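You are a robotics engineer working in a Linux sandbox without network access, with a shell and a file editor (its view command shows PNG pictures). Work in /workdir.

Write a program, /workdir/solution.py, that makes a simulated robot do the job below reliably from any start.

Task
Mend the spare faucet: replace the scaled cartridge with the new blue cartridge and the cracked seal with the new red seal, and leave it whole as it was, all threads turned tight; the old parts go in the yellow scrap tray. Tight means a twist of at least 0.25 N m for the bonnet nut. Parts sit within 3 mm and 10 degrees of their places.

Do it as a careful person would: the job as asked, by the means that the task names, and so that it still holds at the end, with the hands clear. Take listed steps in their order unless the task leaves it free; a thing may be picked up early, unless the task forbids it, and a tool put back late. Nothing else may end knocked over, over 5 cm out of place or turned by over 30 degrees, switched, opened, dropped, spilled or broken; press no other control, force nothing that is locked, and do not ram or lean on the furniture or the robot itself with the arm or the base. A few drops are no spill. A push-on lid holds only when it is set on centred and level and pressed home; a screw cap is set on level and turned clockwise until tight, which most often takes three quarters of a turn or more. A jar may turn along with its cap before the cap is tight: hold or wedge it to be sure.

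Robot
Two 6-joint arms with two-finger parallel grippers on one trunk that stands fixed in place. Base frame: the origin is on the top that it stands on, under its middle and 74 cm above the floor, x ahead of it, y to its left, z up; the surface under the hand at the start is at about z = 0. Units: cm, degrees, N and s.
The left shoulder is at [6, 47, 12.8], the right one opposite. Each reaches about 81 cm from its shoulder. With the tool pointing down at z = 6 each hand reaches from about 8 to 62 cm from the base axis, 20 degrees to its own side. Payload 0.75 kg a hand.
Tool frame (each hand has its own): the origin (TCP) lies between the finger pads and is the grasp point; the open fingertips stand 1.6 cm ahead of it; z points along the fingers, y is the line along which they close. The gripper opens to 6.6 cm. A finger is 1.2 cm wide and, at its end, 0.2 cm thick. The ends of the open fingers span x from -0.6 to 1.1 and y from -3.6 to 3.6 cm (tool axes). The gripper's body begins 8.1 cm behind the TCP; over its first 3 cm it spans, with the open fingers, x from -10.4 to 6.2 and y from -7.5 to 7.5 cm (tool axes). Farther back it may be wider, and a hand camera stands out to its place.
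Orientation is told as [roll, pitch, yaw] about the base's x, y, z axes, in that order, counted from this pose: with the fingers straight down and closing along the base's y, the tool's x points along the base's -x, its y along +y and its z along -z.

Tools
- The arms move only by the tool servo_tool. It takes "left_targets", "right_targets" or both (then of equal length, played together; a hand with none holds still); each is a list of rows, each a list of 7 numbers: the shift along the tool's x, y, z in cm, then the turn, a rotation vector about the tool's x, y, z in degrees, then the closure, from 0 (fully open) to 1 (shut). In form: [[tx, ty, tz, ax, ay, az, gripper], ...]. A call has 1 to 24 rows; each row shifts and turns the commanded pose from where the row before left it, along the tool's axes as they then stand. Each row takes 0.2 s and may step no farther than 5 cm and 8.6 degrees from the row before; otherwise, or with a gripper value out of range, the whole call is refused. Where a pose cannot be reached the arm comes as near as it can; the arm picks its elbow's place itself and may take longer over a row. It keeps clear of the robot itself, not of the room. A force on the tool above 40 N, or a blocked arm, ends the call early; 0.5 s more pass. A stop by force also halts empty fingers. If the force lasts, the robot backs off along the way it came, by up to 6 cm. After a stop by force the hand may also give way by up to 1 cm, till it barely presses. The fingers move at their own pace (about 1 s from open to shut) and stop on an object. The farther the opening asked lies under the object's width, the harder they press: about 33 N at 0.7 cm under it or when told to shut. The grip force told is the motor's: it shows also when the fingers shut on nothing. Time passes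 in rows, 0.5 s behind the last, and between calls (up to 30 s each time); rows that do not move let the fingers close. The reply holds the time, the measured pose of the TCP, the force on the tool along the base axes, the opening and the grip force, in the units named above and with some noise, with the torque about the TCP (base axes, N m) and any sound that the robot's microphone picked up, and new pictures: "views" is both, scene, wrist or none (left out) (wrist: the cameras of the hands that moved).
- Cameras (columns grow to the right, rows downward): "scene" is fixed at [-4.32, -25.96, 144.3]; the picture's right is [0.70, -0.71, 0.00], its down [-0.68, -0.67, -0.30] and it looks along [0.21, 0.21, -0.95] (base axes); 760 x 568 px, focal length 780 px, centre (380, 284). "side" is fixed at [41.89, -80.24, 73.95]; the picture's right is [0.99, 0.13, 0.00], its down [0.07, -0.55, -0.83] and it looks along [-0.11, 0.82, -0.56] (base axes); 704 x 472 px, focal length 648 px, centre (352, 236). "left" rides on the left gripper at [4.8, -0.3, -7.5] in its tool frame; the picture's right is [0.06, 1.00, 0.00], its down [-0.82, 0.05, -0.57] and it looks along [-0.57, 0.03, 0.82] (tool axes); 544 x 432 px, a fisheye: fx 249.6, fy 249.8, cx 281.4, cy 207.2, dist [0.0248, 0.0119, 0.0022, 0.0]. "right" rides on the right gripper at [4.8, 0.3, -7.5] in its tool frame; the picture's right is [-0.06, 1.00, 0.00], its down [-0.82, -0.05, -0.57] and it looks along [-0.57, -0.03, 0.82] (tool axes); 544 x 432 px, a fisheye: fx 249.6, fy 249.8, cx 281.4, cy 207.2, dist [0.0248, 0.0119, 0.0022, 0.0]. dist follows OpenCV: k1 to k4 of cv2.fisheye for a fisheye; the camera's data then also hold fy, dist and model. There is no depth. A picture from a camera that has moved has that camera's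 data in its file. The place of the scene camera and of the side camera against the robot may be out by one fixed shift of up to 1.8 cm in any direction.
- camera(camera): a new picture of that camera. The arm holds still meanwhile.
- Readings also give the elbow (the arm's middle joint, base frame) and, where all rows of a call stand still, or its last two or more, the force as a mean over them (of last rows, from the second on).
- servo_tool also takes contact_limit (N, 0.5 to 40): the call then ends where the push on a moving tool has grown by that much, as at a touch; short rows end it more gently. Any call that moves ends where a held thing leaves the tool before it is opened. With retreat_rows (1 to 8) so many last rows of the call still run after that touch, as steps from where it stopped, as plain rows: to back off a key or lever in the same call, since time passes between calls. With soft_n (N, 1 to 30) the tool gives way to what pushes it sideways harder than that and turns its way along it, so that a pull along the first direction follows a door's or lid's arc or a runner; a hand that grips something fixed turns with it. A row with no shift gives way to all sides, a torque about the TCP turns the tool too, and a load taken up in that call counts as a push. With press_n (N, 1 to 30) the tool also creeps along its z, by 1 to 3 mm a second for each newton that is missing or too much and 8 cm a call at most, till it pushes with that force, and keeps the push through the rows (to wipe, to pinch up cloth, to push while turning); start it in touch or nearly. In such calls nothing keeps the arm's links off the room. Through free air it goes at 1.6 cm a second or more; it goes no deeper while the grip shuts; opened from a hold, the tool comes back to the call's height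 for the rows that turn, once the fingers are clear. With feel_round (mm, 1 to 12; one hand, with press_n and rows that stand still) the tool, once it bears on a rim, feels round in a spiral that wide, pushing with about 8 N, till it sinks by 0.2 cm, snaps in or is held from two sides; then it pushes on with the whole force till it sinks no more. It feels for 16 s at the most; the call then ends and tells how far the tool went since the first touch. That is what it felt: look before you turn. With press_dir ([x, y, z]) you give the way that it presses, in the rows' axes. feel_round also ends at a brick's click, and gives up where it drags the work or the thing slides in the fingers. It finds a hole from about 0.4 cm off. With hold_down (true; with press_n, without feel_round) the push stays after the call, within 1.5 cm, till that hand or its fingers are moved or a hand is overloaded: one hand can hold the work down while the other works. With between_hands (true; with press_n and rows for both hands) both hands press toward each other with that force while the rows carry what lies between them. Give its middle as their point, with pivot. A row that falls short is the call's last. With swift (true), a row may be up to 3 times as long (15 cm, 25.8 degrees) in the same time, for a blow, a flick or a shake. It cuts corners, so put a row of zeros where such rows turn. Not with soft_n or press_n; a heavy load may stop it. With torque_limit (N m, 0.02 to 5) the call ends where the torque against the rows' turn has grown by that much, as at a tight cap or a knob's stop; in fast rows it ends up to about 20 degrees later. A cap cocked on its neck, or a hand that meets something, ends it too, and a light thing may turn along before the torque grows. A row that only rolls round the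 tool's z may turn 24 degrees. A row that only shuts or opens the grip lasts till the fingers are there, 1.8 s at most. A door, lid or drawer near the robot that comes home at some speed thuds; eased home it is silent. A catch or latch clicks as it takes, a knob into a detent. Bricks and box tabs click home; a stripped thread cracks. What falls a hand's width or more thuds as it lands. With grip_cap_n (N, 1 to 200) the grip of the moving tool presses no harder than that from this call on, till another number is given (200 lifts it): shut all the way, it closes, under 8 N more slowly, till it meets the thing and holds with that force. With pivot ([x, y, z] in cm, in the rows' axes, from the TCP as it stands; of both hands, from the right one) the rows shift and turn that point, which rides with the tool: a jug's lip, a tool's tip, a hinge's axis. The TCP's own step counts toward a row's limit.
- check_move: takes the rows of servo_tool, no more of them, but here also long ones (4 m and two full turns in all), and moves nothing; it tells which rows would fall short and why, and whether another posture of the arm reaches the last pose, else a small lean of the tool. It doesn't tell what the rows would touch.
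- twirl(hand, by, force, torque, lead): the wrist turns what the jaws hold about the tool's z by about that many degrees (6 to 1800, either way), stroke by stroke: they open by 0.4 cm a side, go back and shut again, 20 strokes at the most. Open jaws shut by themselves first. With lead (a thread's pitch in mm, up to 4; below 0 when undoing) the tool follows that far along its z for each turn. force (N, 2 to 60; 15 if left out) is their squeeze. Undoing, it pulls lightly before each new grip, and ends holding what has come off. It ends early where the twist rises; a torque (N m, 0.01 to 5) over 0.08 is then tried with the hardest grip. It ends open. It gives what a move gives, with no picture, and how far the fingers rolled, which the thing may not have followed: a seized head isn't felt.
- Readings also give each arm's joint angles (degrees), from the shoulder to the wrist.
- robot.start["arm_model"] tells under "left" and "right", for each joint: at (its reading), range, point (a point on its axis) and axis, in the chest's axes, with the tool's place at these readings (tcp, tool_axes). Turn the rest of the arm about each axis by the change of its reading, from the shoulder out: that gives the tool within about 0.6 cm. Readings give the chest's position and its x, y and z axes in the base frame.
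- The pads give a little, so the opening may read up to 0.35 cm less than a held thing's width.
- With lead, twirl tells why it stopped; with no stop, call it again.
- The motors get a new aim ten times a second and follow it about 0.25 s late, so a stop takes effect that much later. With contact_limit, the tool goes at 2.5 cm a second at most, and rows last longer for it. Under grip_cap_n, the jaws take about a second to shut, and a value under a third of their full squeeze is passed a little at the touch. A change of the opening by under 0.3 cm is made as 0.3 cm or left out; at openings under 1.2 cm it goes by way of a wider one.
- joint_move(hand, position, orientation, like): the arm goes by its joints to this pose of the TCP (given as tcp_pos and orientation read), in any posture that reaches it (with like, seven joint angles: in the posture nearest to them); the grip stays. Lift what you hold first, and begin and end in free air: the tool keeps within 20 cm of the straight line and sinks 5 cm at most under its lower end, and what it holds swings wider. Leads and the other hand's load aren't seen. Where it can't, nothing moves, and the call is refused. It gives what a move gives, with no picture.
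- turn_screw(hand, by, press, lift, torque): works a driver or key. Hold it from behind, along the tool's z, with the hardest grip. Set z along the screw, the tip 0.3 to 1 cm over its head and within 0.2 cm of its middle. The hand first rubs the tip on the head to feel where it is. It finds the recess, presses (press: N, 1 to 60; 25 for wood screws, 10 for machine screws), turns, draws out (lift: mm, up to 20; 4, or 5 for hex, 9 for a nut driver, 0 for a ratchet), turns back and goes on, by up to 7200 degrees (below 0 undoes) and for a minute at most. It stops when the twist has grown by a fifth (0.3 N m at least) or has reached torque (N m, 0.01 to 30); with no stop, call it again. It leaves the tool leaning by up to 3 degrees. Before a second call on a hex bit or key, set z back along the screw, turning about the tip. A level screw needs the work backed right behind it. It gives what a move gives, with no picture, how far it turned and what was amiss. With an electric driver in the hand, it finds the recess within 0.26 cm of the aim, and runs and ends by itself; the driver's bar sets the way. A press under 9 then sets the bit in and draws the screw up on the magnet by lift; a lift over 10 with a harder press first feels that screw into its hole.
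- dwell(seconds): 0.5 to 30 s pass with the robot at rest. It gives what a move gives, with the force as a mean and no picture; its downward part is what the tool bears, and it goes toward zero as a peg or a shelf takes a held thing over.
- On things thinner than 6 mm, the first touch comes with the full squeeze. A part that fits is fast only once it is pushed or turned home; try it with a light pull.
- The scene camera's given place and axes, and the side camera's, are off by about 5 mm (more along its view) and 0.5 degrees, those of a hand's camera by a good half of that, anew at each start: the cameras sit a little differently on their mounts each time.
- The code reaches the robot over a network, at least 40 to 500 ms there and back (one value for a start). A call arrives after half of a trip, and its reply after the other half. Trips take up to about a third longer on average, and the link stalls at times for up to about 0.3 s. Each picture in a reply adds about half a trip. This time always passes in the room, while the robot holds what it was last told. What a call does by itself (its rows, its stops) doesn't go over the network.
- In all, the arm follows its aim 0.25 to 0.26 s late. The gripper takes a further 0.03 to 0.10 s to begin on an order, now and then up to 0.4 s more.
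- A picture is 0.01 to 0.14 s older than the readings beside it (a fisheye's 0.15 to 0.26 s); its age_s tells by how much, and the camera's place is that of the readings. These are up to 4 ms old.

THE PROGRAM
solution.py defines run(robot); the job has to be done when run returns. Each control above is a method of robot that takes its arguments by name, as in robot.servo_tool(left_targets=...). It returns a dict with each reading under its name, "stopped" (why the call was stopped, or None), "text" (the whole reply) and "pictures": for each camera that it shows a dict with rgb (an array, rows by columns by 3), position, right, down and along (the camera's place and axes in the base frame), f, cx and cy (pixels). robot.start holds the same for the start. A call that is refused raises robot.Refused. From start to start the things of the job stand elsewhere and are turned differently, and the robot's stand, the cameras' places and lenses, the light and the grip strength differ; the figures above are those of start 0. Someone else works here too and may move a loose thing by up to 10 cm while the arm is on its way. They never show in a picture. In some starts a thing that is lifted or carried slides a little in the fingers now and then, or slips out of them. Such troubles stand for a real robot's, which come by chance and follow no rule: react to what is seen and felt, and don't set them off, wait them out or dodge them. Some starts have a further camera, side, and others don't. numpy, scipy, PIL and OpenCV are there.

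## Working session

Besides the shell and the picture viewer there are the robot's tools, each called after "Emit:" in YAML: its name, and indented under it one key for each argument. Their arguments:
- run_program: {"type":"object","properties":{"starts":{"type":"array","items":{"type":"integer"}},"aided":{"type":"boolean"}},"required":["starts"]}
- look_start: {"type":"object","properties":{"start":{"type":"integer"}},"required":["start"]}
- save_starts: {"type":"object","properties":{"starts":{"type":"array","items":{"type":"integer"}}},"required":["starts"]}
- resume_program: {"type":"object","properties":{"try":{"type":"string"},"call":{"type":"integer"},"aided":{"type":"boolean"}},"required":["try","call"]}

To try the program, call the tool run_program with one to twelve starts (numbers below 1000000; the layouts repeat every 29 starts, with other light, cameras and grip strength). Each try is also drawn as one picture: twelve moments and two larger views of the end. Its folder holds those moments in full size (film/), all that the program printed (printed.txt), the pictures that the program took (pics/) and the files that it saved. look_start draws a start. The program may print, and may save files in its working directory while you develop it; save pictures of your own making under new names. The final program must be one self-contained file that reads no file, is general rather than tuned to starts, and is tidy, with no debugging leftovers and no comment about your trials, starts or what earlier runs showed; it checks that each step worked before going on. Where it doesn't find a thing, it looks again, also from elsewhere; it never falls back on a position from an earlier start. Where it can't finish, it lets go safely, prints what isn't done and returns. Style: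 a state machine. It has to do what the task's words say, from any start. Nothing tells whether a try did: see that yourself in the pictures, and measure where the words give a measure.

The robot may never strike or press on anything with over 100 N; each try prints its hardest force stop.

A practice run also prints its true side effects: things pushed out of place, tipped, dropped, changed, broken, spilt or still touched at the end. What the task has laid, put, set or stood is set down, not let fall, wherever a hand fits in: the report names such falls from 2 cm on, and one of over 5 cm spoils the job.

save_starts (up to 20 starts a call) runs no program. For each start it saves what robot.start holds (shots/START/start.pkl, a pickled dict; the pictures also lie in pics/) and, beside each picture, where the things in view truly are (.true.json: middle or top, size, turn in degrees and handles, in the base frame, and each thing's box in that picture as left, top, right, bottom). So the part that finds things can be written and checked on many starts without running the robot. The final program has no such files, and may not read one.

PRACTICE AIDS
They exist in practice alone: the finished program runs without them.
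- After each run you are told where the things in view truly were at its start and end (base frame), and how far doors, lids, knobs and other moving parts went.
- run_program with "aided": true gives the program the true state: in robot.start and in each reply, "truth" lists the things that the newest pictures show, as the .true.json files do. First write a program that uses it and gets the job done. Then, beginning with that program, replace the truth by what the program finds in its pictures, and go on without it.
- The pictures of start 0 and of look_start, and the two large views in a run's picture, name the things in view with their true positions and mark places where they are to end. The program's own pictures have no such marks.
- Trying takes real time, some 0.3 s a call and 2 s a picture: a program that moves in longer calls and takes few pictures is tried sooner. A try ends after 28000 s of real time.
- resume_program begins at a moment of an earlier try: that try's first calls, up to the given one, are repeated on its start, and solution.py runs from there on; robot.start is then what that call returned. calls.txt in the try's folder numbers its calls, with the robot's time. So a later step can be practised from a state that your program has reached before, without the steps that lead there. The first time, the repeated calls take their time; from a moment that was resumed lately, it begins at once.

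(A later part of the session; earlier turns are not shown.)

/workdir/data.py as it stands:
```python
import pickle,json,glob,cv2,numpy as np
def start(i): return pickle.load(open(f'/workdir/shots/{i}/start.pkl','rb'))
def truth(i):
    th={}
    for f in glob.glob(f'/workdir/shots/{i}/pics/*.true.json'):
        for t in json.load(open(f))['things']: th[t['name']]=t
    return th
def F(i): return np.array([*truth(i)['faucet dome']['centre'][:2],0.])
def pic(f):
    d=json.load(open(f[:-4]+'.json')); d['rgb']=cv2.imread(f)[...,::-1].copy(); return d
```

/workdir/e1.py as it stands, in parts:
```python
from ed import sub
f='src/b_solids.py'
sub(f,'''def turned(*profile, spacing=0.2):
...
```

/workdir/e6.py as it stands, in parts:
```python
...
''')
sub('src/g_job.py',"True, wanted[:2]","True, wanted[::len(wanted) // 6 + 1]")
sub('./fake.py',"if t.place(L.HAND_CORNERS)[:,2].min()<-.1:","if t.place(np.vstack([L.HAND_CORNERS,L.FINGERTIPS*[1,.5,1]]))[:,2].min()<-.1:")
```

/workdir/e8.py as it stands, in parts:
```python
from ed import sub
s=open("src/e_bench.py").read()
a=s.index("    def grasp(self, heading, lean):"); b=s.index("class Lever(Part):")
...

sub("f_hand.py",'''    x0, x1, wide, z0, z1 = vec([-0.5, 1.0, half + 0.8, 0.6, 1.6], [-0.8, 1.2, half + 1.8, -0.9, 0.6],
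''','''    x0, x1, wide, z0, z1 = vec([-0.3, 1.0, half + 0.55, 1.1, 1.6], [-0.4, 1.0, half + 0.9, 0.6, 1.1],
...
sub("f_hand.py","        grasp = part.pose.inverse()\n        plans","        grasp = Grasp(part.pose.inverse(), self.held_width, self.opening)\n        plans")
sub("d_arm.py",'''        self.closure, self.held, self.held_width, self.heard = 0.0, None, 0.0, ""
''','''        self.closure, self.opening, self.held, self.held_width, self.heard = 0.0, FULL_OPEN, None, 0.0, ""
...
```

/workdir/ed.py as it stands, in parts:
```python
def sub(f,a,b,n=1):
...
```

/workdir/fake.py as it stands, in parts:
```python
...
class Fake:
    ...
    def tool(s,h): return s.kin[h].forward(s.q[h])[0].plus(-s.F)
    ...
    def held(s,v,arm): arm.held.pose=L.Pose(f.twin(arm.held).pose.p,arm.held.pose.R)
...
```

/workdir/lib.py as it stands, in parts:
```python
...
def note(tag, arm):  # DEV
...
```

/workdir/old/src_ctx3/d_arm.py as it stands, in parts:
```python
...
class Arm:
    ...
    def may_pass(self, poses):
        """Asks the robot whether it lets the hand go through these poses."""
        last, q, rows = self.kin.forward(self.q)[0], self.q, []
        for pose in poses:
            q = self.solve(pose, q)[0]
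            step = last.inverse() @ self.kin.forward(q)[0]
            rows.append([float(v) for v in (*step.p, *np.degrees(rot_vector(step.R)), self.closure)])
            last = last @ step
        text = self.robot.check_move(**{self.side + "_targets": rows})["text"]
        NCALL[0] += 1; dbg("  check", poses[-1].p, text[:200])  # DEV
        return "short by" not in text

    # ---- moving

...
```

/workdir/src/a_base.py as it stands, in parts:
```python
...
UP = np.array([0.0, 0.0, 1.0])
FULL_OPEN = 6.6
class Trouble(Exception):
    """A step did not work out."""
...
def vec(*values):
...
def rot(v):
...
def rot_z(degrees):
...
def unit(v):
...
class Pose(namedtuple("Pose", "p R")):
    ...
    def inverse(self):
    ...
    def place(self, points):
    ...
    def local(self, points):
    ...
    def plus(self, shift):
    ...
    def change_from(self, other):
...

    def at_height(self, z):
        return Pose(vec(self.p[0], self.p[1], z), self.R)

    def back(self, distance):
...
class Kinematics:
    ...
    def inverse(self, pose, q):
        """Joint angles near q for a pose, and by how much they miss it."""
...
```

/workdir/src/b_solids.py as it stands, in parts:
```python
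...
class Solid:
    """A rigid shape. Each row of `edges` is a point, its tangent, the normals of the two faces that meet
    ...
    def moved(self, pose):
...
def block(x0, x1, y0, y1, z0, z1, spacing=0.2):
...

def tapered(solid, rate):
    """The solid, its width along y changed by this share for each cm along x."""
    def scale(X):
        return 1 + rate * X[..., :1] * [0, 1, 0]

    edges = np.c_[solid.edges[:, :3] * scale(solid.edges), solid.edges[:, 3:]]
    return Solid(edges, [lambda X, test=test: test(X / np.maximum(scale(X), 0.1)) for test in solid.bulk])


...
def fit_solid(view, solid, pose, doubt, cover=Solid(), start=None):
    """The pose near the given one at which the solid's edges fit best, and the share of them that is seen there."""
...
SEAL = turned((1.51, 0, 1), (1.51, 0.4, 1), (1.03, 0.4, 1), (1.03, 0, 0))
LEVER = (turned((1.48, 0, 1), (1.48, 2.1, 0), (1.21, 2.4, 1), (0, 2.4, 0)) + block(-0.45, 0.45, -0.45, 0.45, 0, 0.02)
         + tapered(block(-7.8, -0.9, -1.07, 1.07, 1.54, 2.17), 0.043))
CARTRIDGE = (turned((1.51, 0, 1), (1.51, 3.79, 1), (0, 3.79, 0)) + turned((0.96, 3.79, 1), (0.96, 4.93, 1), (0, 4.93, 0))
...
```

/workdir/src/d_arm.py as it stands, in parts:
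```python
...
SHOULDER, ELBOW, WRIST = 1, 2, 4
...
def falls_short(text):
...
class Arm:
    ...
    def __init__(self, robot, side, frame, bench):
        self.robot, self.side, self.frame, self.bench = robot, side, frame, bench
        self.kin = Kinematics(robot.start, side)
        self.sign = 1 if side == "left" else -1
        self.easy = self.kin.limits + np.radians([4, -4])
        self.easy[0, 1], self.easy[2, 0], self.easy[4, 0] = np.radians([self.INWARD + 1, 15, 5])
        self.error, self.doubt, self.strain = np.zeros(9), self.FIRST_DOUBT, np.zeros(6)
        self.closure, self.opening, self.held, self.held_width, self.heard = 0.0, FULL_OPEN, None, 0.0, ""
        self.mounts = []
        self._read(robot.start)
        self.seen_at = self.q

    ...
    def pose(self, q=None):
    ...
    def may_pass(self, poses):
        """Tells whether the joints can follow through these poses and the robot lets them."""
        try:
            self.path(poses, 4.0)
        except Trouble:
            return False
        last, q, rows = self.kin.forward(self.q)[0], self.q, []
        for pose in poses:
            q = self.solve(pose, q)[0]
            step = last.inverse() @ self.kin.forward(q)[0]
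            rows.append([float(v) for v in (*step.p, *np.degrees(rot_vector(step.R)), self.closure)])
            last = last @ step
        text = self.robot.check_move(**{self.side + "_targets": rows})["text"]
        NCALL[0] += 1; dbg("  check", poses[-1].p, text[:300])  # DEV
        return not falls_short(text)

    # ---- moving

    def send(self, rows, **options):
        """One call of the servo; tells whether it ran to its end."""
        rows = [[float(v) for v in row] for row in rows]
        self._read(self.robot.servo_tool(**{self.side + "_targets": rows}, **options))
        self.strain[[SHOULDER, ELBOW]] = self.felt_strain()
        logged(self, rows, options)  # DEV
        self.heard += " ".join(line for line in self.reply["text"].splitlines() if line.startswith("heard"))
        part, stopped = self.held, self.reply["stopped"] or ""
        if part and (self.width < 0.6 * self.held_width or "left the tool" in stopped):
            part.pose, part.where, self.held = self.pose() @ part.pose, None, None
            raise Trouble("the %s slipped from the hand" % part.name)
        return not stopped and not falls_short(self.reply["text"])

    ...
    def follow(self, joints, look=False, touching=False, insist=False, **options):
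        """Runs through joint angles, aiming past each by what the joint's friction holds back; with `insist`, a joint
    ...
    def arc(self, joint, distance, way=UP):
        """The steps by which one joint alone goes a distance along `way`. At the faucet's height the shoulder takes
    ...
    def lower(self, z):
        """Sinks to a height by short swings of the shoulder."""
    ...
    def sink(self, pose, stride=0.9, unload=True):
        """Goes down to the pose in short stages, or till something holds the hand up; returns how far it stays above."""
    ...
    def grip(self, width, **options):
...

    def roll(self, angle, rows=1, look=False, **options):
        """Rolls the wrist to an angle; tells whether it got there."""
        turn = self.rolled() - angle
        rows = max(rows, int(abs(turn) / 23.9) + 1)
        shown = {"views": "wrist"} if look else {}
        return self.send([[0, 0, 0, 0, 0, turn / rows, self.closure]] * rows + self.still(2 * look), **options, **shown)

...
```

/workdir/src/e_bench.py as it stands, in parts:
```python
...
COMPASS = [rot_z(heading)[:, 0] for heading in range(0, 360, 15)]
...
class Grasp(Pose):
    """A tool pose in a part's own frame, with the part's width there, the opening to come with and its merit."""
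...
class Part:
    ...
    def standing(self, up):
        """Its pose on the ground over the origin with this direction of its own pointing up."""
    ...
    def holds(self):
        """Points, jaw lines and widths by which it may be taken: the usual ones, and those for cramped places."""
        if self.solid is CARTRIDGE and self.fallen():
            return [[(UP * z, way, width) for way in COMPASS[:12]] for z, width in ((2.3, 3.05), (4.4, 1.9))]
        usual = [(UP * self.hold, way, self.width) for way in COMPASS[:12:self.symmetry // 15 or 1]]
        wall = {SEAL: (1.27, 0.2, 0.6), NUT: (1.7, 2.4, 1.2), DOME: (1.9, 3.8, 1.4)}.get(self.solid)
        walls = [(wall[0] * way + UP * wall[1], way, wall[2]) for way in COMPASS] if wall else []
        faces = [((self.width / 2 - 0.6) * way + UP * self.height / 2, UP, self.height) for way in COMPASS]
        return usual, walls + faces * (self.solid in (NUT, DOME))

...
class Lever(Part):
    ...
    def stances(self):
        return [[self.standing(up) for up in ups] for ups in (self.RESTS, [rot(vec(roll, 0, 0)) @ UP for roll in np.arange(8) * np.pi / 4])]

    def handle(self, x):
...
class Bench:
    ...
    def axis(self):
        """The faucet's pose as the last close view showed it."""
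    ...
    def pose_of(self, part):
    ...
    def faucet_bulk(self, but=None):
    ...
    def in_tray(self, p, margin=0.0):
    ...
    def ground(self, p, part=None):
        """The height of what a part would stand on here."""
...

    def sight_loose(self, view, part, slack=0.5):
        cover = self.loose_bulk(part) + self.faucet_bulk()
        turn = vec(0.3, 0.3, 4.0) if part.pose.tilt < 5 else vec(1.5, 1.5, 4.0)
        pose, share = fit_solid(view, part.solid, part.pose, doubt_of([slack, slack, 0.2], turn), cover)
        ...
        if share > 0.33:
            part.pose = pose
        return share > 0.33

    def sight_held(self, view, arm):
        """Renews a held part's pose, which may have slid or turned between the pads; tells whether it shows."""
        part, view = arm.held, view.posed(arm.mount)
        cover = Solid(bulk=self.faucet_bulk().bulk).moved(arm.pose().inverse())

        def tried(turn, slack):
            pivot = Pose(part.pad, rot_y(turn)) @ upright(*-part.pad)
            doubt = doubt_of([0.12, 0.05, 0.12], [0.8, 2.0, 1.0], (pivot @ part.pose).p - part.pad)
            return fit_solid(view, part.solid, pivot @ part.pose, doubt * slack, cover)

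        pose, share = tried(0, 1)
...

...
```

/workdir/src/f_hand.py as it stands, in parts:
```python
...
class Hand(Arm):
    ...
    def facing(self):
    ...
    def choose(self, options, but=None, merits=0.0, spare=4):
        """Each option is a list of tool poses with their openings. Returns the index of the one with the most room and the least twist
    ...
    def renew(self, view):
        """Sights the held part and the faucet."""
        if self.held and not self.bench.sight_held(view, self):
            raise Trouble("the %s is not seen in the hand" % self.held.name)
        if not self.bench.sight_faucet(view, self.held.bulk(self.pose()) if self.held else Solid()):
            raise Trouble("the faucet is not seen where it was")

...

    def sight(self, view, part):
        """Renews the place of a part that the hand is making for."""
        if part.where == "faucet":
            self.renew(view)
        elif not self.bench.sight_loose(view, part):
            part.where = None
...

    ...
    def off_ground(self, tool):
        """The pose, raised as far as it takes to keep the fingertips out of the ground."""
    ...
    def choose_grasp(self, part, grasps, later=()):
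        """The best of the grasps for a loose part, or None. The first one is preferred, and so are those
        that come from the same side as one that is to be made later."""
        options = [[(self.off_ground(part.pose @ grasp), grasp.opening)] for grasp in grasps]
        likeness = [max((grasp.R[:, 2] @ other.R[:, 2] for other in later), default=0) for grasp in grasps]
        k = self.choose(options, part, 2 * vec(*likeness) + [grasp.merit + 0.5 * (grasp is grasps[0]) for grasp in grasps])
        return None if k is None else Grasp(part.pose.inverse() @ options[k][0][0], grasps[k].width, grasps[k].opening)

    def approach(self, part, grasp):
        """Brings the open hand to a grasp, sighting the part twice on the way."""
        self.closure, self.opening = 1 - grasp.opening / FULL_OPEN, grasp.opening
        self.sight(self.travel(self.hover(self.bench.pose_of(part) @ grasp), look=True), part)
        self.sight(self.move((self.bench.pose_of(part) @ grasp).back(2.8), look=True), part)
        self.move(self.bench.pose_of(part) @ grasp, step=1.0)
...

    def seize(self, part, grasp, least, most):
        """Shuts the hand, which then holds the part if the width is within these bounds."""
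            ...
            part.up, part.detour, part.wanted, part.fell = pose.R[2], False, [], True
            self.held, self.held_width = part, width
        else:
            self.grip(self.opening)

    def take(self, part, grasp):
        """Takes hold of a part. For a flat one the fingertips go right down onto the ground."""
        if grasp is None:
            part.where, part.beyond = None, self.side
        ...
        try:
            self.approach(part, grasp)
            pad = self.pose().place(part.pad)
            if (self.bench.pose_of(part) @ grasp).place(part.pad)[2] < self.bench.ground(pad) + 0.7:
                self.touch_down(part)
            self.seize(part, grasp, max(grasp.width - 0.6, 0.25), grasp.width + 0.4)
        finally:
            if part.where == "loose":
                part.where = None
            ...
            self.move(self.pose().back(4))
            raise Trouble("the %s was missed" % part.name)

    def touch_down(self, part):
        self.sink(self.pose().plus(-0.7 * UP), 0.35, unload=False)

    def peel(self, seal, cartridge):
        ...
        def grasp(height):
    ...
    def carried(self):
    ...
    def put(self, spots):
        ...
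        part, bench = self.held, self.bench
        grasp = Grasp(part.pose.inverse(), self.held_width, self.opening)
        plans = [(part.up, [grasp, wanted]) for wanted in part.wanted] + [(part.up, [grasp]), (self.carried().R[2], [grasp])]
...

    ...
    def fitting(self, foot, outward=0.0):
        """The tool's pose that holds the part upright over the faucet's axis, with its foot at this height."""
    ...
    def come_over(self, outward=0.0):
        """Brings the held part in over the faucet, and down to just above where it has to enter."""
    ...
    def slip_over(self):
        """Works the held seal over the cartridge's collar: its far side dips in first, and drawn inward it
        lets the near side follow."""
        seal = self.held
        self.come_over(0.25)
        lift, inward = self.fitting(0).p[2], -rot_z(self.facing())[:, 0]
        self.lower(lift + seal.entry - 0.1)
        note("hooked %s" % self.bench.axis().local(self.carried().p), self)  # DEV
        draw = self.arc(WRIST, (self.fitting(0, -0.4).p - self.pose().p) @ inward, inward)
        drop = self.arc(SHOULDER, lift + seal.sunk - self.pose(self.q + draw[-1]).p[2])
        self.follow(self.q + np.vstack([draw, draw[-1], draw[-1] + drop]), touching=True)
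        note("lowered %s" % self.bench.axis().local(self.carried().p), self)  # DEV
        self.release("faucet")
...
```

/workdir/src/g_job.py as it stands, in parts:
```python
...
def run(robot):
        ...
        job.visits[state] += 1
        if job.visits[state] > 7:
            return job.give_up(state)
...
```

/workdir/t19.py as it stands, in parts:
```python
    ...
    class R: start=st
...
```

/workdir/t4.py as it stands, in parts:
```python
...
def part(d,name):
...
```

```bash
cd /workdir
PYTHONPATH=. python3 - <<'E'
from ed import sub
sub('b_solids.py','''def tapered(solid, rate):
    """The solid, its width along y changed by this share for each cm along x."""
    def scale(X):
        return 1 + rate * X[..., :1] * [0, 1, 0]
''','''def narrowed(solid, share, taper=0.0):
    """The solid with this share of its width along y, and by `taper` more for each cm along x."""
    def scale(X):
        return 1 + (share - 1 + taper * X[..., :1]) * [0, 1, 0]
''')
sub('b_solids.py','tapered(block(-7.8, -0.9, -1.07, 1.07, 1.54, 2.17), 0.043)','narrowed(block(-7.8, -0.9, -1.07, 1.07, 1.54, 2.17), 1, 0.043)')
sub('e_bench.py','''        cover = Solid(bulk=self.faucet_bulk().bulk).moved(arm.pose().inverse())

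        def tried''','''        cover = Solid(bulk=self.faucet_bulk().bulk).moved(arm.pose().inverse())
        solid = narrowed(SEAL.moved(part.pose), arm.width / arm.grasp.width).moved(part.pose.inverse()) if arm.squashes() else part.solid

        def tried''')
sub('e_bench.py','return fit_solid(view, part.solid, pivot @ part.pose, doubt * slack, cover)','return fit_solid(view, solid, pivot @ part.pose, doubt * slack, cover)')
sub('e_bench.py','SEAL: (1.27, 0.2, 0.6)','SEAL: (1.27, 0.2, 0.5)')
sub('e_bench.py','''        return [[self.standing(up) for up in ups] for ups in (self.RESTS, [rot(vec(roll, 0, 0)) @ UP for roll in np.arange(8) * np.pi / 4])]
''','''        leaning = [unit(vec(pitch, *way[:2])) for pitch, step in ((0, 3), (0.4, 6), (-0.4, 6)) for way in COMPASS[::step]]
        return [[self.standing(up) for up in ups] for ups in (self.RESTS, leaning)]
''')
sub('e_bench.py','''    def sight_loose(self, view, part, slack=0.5):
        cover''','''    def sight_loose(self, view, part, slack=0.5, enough=0.33):
        """Renews a loose part's pose; tells whether enough of it shows."""
        cover''')
sub('e_bench.py','''            part.pose = pose
        return share > 0.33
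''','''            part.pose = pose
        return share > enough
''')
sub('d_arm.py','''        self.closure, self.opening, self.held, self.held_width, self.heard = 0.0, FULL_OPEN, None, 0.0, ""
        self.mounts = []
''','''        self.closure, self.grasp, self.held, self.held_width, self.heard = 0.0, None, None, 0.0, ""
        self.mounts, self.misses = [], []
''')
sub('d_arm.py','''        return not falls_short(text)

''','''        return "short by" not in text

''')
sub('d_arm.py','''        if part and (self.width < 0.6 * self.held_width or "left the tool" in stopped):''','''        slack = self.closure < 1 and self.reply[self.side + "_grip_force"] < 0.7
        if part and (self.width < 0.4 * self.held_width or slack or "left the tool" in stopped):''')
sub('d_arm.py','''    def roll(self, angle''','''    def squashes(self):
        """Tells whether what the hand holds has given way to the grip."""
        return self.held.solid is SEAL and self.width < 0.92 * self.grasp.width

    def roll(self, angle''')
sub('f_hand.py','''    def sight(self, view, part):
        """Renews the place of a part that the hand is making for."""
        if part.where == "faucet":
            self.renew(view)
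        elif not self.bench.sight_loose(view, part):''','''    def sight(self, view, part, **options):
        """Renews the place of a part that the hand is making for."""
        if part.where == "faucet":
            self.renew(view)
        elif not self.bench.sight_loose(view, part, **options):''')
sub('f_hand.py','''        """The best of the grasps for a loose part, or None. The first one is preferred, and so are those
        that come from the same side as one that is to be made later."""
        options = [[(self.off_ground(part.pose @ grasp), grasp.opening)] for grasp in grasps]
        likeness = [max((grasp.R[:, 2] @ other.R[:, 2] for other in later), default=0) for grasp in grasps]
        k = self.choose(options, part, 2 * vec(*likeness) + [grasp.merit + 0.5 * (grasp is grasps[0]) for grasp in grasps])
        return None if k is None else Grasp(part.pose.inverse() @ options[k][0][0], grasps[k].width, grasps[k].opening)
''','''        """The best of the grasps for a loose part, or None. The first one is preferred, and so are those that
        come from the same side as one that is to be made later, and those that have not failed before."""
        tools = [self.off_ground(part.pose @ grasp) for grasp in grasps]
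        merits = [grasp.merit + 0.5 * (grasp is grasps[0]) + 2 * max((grasp.R[:, 2] @ other.R[:, 2] for other in later), default=0)
                  - sum(tool.near(missed, 1.5, 20) for missed in self.misses) for grasp, tool in zip(grasps, tools)]
        k = self.choose([[(tool, grasp.opening)] for grasp, tool in zip(grasps, tools)], part, merits)
        return None if k is None else Grasp(part.pose.inverse() @ tools[k], grasps[k].width, grasps[k].opening)
''')
sub('a_base.py','''    def at_height(self, z):
        return Pose''','''    def near(self, other, distance, degrees):
        change = self.change_from(other)
        return np.linalg.norm(change[:3]) < distance and np.linalg.norm(change[3:]) < np.radians(degrees)

    def at_height(self, z):
        return Pose''')
sub('f_hand.py','''        self.closure, self.opening = 1 - grasp.opening / FULL_OPEN, grasp.opening
''','''        self.closure, self.grasp = 1 - grasp.opening / FULL_OPEN, grasp
''')
sub('f_hand.py','''.back(2.8), look=True), part)''','''.back(2.8), look=True), part, enough=0.22)''')
sub('f_hand.py','''            self.held, self.held_width = part, width
        else:
            self.grip(self.opening)
''','''            self.held, self.held_width = part, width
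        else:
            self.grip(grasp.opening)
''')
sub('f_hand.py','''        """Takes hold of a part. For a flat one the fingertips go right down onto the ground."""
''','''        """Takes hold of a part. For a flat one the fingertips go right down onto the ground. A seal with nothing
        inside it squashes, so the grip on the new one is then eased till it is nearly round."""
''')
sub('f_hand.py','''        try:
            self.approach(part, grasp)
            pad = self.pose().place(part.pad)
            if (self.bench.pose_of(part) @ grasp).place(part.pad)[2] < self.bench.ground(pad) + 0.7:
                self.touch_down(part)
            self.seize(part, grasp, max(grasp.width - 0.6, 0.25), grasp.width + 0.4)
''','''        self.misses.append(self.bench.pose_of(part) @ grasp)
        try:
            self.approach(part, grasp)
            pad = (self.bench.pose_of(part) @ grasp).place(part.pad)
            if pad[2] < self.bench.ground(pad) + 0.7:
                self.sink(self.pose().plus(-0.3 * UP), unload=False)
            self.seize(part, grasp, 0.35 * grasp.width if part.solid is SEAL else max(grasp.width - 0.6, 0.25), grasp.width + 0.4)
''')
sub('f_hand.py','''            raise Trouble("the %s was missed" % part.name)

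    def touch_down(self, part):
        self.sink(self.pose().plus(-0.7 * UP), 0.35, unload=False)
''','''            raise Trouble("the %s was missed" % part.name)
        self.misses.pop()
        if part.new and self.squashes() and grasp.width == part.width:
            self.grip(part.width - 0.4)
''')
sub('f_hand.py','''        self.grip(self.opening)

    def choose_place''','''        self.grip(self.grasp.opening)

    def choose_place''')
sub('f_hand.py','Grasp(part.pose.inverse(), self.held_width, self.opening)','Grasp(part.pose.inverse(), self.held_width, self.grasp.opening)')
sub('f_hand.py','''        bench.sight_held(view, self)
        if bench.in_tray(place.p):''','''        bench.sight_held(view, self)
        if not part.pose.near(grasp.inverse(), 1.5, 12):
            raise Trouble("the %s has slid in the fingers" % part.name)
        if bench.in_tray(place.p):''')
sub('f_hand.py','''        lets the near side follow."""
        seal = self.held
        self.come_over(0.25)
        lift, inward = self.fitting(0).p[2], -rot_z(self.facing())[:, 0]
        self.lower(lift + seal.entry - 0.1)
        note("hooked %s" % self.bench.axis().local(self.carried().p), self)  # DEV
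        draw = self.arc(WRIST, (self.fitting(0, -0.4).p - self.pose().p) @ inward, inward)
        drop = self.arc(SHOULDER, lift + seal.sunk - self.pose(self.q + draw[-1]).p[2])
        self.follow(self.q + np.vstack([draw, draw[-1], draw[-1] + drop]), touching=True)
''','''        lets the near side follow. A squashed one is let go on the collar, to spring open over it."""
        seal, squashed = self.held, self.squashes()
        self.come_over(0.0 if squashed else 0.25)
        lift, inward = self.fitting(0).p[2], -rot_z(self.facing())[:, 0]
        self.lower(lift + seal.entry - 0.1)
        note("hooked %s" % self.bench.axis().local(self.carried().p), self)  # DEV
        if not squashed:
            draw = self.arc(WRIST, (self.fitting(0, -0.4).p - self.pose().p) @ inward, inward)
            drop = self.arc(SHOULDER, lift + seal.sunk - self.pose(self.q + draw[-1]).p[2])
            self.follow(self.q + np.vstack([draw, draw[-1], draw[-1] + drop]), touching=True)
''')
sub('g_job.py','if job.visits[state] > 7:','if job.visits[state] > 10:')
E
grep -n "self.opening\|hand.opening" src/*.py
```

```text
src/e_bench.py:53:        self.opening = min(2 * level_length(solid.edges[:, :3][solid.edges[:, 2] < 1]).max() + 1.4, FULL_OPEN)
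src/e_bench.py:79:        return Grasp(Pose(UP * self.hold - R @ self.pad, R), self.width, self.opening)
src/e_bench.py:100:                    grasps.append(Grasp(tool, width, self.opening) if k < len(usual) else Grasp(tool, width, width + 1.1, -1.0))
```

```bash
cd /workdir; ls; wc -l src/*.py; cat build.py; cat dev_tail.py; cat fake.py
```

```text
__pycache__
board.py
build.py
bundle.py
calib.py
calls.py
cases.pkl
cmd_.py
data.py
dev_drop.py
dev_head.py
dev_tail.py
dims.pkl
dims.py
dims2.pkl
e1.py
e2.py
e3.py
e4.py
e5.py
e6.py
e7.py
e8.py
ed.py
exp1.py
exp2.py
exp3.py
exp4.py
exp5.py
fake.py
fing.py
fr.py
kin.py
lg.py
lib.py
logs.py
mont.py
old
pics
plot.py
pr.py
pr2.py
pr3.py
pr4.py
pr5.py
pr6.py
pr7.py
pr8.py
pr9.py
res.pkl
runs
sec.sh
shots
show.sh
simarm.py
solution.py
src
start0
sysid.py
sysid2.py
t1.py
t10.py
t11.py
t12.py
t13.py
t14.py
t15.py
t16.py
t17.py
t18.py
t19.py
t2.py
t20.py
t21.py
t22.py
t23.py
t24.py
t25.py
t26.py
t27.py
t28.py
t29.py
t3.py
t30.py
t31.py
t32.py
t33.py
t34.py
t35.py
t36.py
t37.py
t38.py
t39.py
t4.py
t5.py
t6.py
t7.py
ts.py
v1.py
vis.py
   299 src/a_base.py
   171 src/b_solids.py
   162 src/c_board.py
   327 src/d_arm.py
   386 src/e_bench.py
   470 src/f_hand.py
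   310 src/g_job.py
  2125 total
import sys,glob,re
# build.py dev <extra file> | final
mode=sys.argv[1]; parts=[open(f).read() for f in sorted(glob.glob('/workdir/src/*.py'))]
if mode!='final':
    parts.insert(1,open('/workdir/dev_head.py').read())
    for f in sys.argv[2:]: parts.append('\n\n'+open(f).read())
src=''.join(parts)
if mode=='final': src=''.join(l for l in src.splitlines(True) if '# DEV' not in l)
compile(src,'solution.py','exec')
open('/workdir/solution.py' if mode!='lib' else '/workdir/lib.py','w').write(src)
def entered(job, state):
    dbg("######", state, job.visits[state], "t", max([h.reply["t"] for h in job.hands.values()], default=0), "#%d" % NCALL[0])
    LOG.append(("note", "state " + state))
_run = run
def run(robot):
    learn(robot.start)
    try:
        _run(robot)
    except Exception:
        dbg(traceback.format_exc()); print(traceback.format_exc()[-200:])
    dump(robot)
"""Kinematic stand-in with perfect sight, for dry runs: catches crashes, unreachable poses, lack of room, bad rows."""
import numpy as np, os, sys, json, importlib.util, io, time, traceback
from scipy.spatial.transform import Rotation as Rot
import data
class Refused(Exception): pass
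class Fake:
    Refused=Refused
    def __init__(s,i,L,seed=None):
        s.L=L; s.start=data.start(i); T=data.truth(i); s.F=data.F(i); s.notes=[]
        s.kin={h:L.Kinematics(s.start,h) for h in ('left','right')}; s.q={h:s.kin[h].home.copy() for h in s.kin}
        s.c={h:s.kin[h].forward(s.q[h])[0] for h in s.kin}; s.w={h:6.6 for h in s.kin}; s.t=0; s.n=0; s.pics=0
        s.b=b=L.Bench(); b.tray.where,b.tray.pose='loose',L.upright(8,20.5,.87); b.seal.where,b.seal.pose='loose',L.upright(-4,-24,1.7)
        c=[t for n,t in T.items() if 'blue cart' in n][0]; p=np.array(c['centre'])-s.F; s.rng=np.random.RandomState((seed or 0)+7*i); s.seed=seed
        b.cartridge.where='loose'
        yaw=c['yaw']+90 if seed is None else s.rng.uniform(0,360)
        b.cartridge.pose=L.upright(p[0],p[1],c['foot_top_z'][0],yaw) if c['tilt']<5 else L.Pose(p+[3.75,0,0],L.rot_z(180)@L.rot_y(90)@L.rot_z(70))
        s.held={h:None for h in s.kin}; s.turns=0.; s.heard=''; s.takes=0; s.drop=((seed//10)%100,seed%10) if (seed or 0)>=1000 else None
    def tool(s,h): return s.kin[h].forward(s.q[h])[0].plus(-s.F)
    def world(s,part):
        if part.where=='hand': return s.tool([h for h in s.held if s.held[h] is part][0])@part.pose
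        return s.b.pose_of(part)
    def twin(s,part): return [p for p in s.b.parts if p.name==part.name][0]
    def rep(s,views=None,stopped=None):
        r=dict(s.start); r['t']=round(s.t,1); r['text']=s.heard; s.heard=''; r['stopped']=stopped; s.n+=1
        for h in s.kin:
            p,R=s.kin[h].forward(s.q[h])[0]; r[h+'_tcp_pos']=list(p); r[h+'_orientation']=list(Rot.from_matrix(R@np.diag([-1,1,-1])).as_euler('xyz',degrees=True))
            r[h+'_joint angles']=list(np.degrees(np.insert(s.q[h],2,0))); r[h+'_width']=s.w[h]
        s.pics+=bool(views); return r
    def say(s,*a):
        a=' '.join(str(x) for x in a)
        if not s.notes or s.notes[-1][:22]!=a[:22]: s.notes.append(a); s.L.dbg('!!!',a)
    def lands(s,part):
        L=s.L
        if part is s.b.lever and part.where=='loose' and part.pose.R[2,0]<-.4:
            up=part.pose.R[2]; rest=part.RESTS[(part.RESTS@(up*[0,1,1])).argmax()]; ax=np.cross(part.pose.R@rest,L.UP); a=np.arccos(up@rest)
            s.say('topples',up.round(2)); part.pose=L.Pose(part.pose.p,L.rot(L.unit(ax)*a)@part.pose.R)
        if part.where=='loose' and min(abs(part.pose.tilt-t) for t in (0,11,90,180))>4: s.say('TILTED',part.name,part.pose.tilt)
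        if part.where=='loose': part.pose=part.pose.plus((s.floor(part,part.pose)-part.pose.place(part.solid.edges[:,:3])[:,2].min())*s.L.UP)
    def floor(s,part,pose):
        if np.hypot(*pose.p[:2])<1.5: return 10.9 if part is s.b.nut else part.seat
        return s.b.ground(pose.place(part.middle),part)
    def servo_tool(s,left_targets=None,right_targets=None,views=None,**k):
        L,b=s.L,s.b; h,rows=('left',left_targets) if left_targets else ('right',right_targets); stopped=None
        assert 1<=len(rows)<=24; json.dumps([rows,k])
        if k.get('press_n',0)>20: s.heard='heard: snap'
        for r in rows:
            assert np.linalg.norm(r[:3])<=5 and np.linalg.norm(r[3:6])<=(24 if r[3]==r[4]==0 else 8.6) and 0<=r[6]<=1,r
            s.c[h]=goal=s.c[h]@L.Pose(np.array(r[:3]),L.rot(np.radians(r[3:6]))); part=s.held[h]; s.t+=.2
            if part and r[6]<.99:
                pose=s.world(part); s.held[h]=None; on=np.hypot(*pose.p[:2])<1; low=pose.place(part.points)[:,2].min()-s.floor(part,pose)
                if low>.4: s.say('dropped',part.name,low)
                if on and part.symmetry and abs(L.wrap(pose.yaw))>8: s.say('WRONG YAW',part.name,pose.yaw)
                part.where,part.pose=('faucet',L.upright(z=pose.p[2])) if on else ('loose',pose); s.lands(part); part=None
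            if part is b.nut and np.hypot(*s.world(part).p[:2])<1 and s.world(part).p[2]<11 and abs(r[5])>.5 and r[3]==0:
                s.turns=min(s.turns-r[5]/360,4.4)
                if s.turns<0 and 'torque_limit' in k: s.turns=0; stopped='torque'; s.c[h]=s.kin[h].forward(s.q[h])[0]; break
                part.pose=(s.tool(h).inverse()@s.world(part).at_height(10.3+s.turns*.6/4.4))
            elif part:
                pose=goal.plus(-s.F)@part.pose; low=pose.place(part.points)[:,2].min()-s.floor(part,pose)
                if part is b.nut and s.turns<4.39: goal=goal.at_height(s.tool(h).p[2])
                elif low<0: goal=goal.plus(-low*L.UP)
            s.q[h],m=s.kin[h].inverse(goal,s.q[h]); lim=s.kin[h].limits
            if m>0.5 or s.q[h][0]>np.radians(76) or (s.q[h]<lim[:,0]).any() or (s.q[h]>lim[:,1]).any(): s.say('short',h,round(m,2),(goal.p-s.F).round(1),np.degrees(s.q[h]).round())
            if abs(np.degrees(s.q[h][4]))<7: s.say('singular',h,(goal.p-s.F).round(1),np.degrees(s.q[h]).round())
            t=s.tool(h)
            if not part:
                w0=s.w[h]; s.w[h]=6.6*(1-r[6])
                if r[6]>.99 or 'grip_cap_n' in k and k['grip_cap_n']<20:
                    best=[]
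                    for p in b.parts[:-1]:
                        if p.where in('faucet','loose'):
                            x,y,z=t.local(b.pose_of(p).place(p.solid.edges[:,:3])).T; m=(z<1.62)&(z>-1.1)&(x>-.16-.2*(1.62-z))&(x<.876+.075*(1.62-z))&(abs(y)<max(w0/2+.05,.3))
                            if m.sum()>2: best.append((round(np.ptp(y[m]),2),-b.parts.index(p),p))
                    if best and r[6]<.99: s.w[h]=max(s.w[h],max(best)[0]-.06)
                    elif best: w,_,p=max(best); p.pose,p.where=t.inverse()@b.pose_of(p),'hand'; s.held[h]=p; s.w[h]=w-.06; s.takes+=1
            elif s.drop and s.takes==s.drop[0] and s.world(part).p[2]>5 and np.hypot(*s.world(part).p[:2])>9:
                st=part.stances()[0]; st=st[s.drop[1]%len(st)]; c=s.world(part).p; things=b.obstacles()
                for _ in range(300):
                    q=c+s.rng.uniform(-9,9,3); pose=L.upright(q[0],q[1],b.ground(q),s.rng.uniform(0,360))@st
                    if np.linalg.norm(pose.place(part.points)[:,None,:2]-things[:,:2],axis=-1).min()>1 and not L.inside(L.SLAB,q,-2): break
                part.where,part.pose=('loose',pose); s.held[h]=None; s.w[h]=0; s.drop=None; s.say('SLIP',part.name,pose.p.round(),round(pose.tilt)); s.c[h]=s.kin[h].forward(s.q[h])[0]; stopped='left the tool'; break
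            for p in b.at('loose')+b.at('faucet')+[None]:
                pts=b.pose_of(p).place(p.points) if p else np.vstack([L.BODY.edges[::29,:3],L.SLAB_RIM[0]])
                near=np.abs(t.local(pts)[:,1])<s.w[h]/2+.25; near&=t.local(pts)[:,2]>-5
                if (~near).any() and L.clearance(t,s.w[h],pts[~near])<.01 and not (p and p.where=='faucet' and np.hypot(*t.p[:2])<1.5): s.say('hand hits',p.name if p else 'body',t.p.round(1))
                if part and np.hypot(*s.world(part).p[:2])>.6 and np.linalg.norm(s.world(part).place(part.points)[:,None]-pts,axis=-1).min()<.3 and not (p is b.tray and b.in_tray(s.world(part).p,1.5)): s.say('load hits',p.name if p else 'body',t.p.round(1))
            if (t.place(L.HAND_BODY)@[1,0,-.35]).max()>19.5: s.say('leaflet',t.p.round(1),(t.place(L.HAND_BODY)@[1,0,-.35]).max())
            if t.place(np.vstack([L.HAND_CORNERS,L.FINGERTIPS*[1,.5,1]]))[:,2].min()<-.1: s.say('floor',t.p.round(1))
        s.t+=0.6+.2*bool(views); return s.rep(views,stopped)
    def camera(s,camera): s.t+=0.3; return s.rep(True)
    def check_move(s,**k):
        s.t+=.2; rows=list(k.values())[0]; assert len(rows)<=24; return dict(text='fine')
def load(i,seed):
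    sp=importlib.util.spec_from_file_location('sol',os.environ.get('SOL','/workdir/solution.py')); L=importlib.util.module_from_spec(sp); sp.loader.exec_module(L)
    L.Arm.FRICTION=np.zeros(6)+1e-4; L.Arm.felt_strain=lambda s:(s.kin.inverse(f.c[s.side],s.q)[0]-s.q)[[1,2]]; L.dump=lambda r:None; f=Fake(i,L,seed); L.START=1; B=L.Bench
    class V:
        def __init__(s,p=None): s.pose=L.upright(); s.marks=np.ones(3)*50
        def posed(s,p): return s
    L.View=V; L.find_board=lambda v:(L.upright(*f.F),.9); L.Arm.look=lambda s,p=None:V(); L.logged=lambda *a:None
    B.sight_faucet=lambda s,v,c=None:True
    def loose(s,v,part,slack=.5):
        t=f.twin(part); w=f.world(t)
        if np.linalg.norm(w.p-part.pose.p)>1.5 or abs(w.tilt-part.pose.tilt)>25: return False
        part.pose=part.pose.plus(w.p-part.pose.p); return True
    B.sight_loose=loose
    def held(s,v,arm): arm.held.pose=L.Pose(f.twin(arm.held).pose.p,arm.held.pose.R)
    B.sight_held=lambda s,v,arm:held(s,v,arm) or True; B.sight_seal=lambda s,v,part:np.hypot(*f.world(f.twin(part)).p[:2])<1
    B.sight_lug=lambda s,v,pose:.5*round(np.cos(np.radians(pose.yaw-f.world(f.b.cartridge).yaw)))
    B.gauge=lambda s,v,part,*a,**k:(f.world(f.twin(part)).p[2],.6*(np.hypot(*f.world(f.twin(part)).p[:2])<1))
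    B.tinted_spots=lambda s,v,part:[f.world(f.twin(part)).place(L.UP*2)]
    class Search:
        def __init__(s,b,part): s.part=part; s.views=[]
        def add(s,v,c,r):
            part=s.part; s.views.append(v); w=f.world(f.twin(part)); ok=L.level_length(w.place(part.middle)-c)<r+.5
            return L.Find(1,.7*ok,(w@L.upright(yaw=-90*(w.yaw%360//90)) if part.symmetry==90 and w.tilt<5 else w) if ok else L.upright(*c),False)
    L.Search=Search
    def tray(s,v): s.tray.where,s.tray.pose='loose',f.b.tray.pose; return True
    B.search_tray=tray
    return L,f
def one(a):
    i,seed=(int(a),None) if ':' not in a else [int(x) for x in a.split(':')]
    L,f=load(i,seed); out=io.StringIO(); L.DBG[:]=[out]; t0=time.process_time(); so=sys.stdout; sys.stdout=pr=io.StringIO()
    L.run(f); sys.stdout=so; open('/tmp/fake_%s.txt'%a,'w').write(out.getvalue())
    park=[l.split('[')[1].split(']')[0].split()[:2]+[l.split('] ')[1].split()[0]] for l in out.getvalue().splitlines() if l.startswith('== down')]
    return '@@ %s t %.0f calls %d pics %d cpu %.0f | %s | %s | %s'%(a,f.t,f.n,f.pics,time.process_time()-t0,' '.join('%.0f,%.0f%s'%(float(x),float(y),h) for x,y,h in park),pr.getvalue().strip().replace('\n',' / ')[-330:].replace('The faucet is mended.','OK'),f.notes[:5] or '')
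if __name__=='__main__':
    os.environ['OMP_NUM_THREADS']='1'
    from multiprocessing import Pool
    for r in Pool(min(os.cpu_count(),8)).imap(one,sys.argv[1:]): print(r,flush=True)
```

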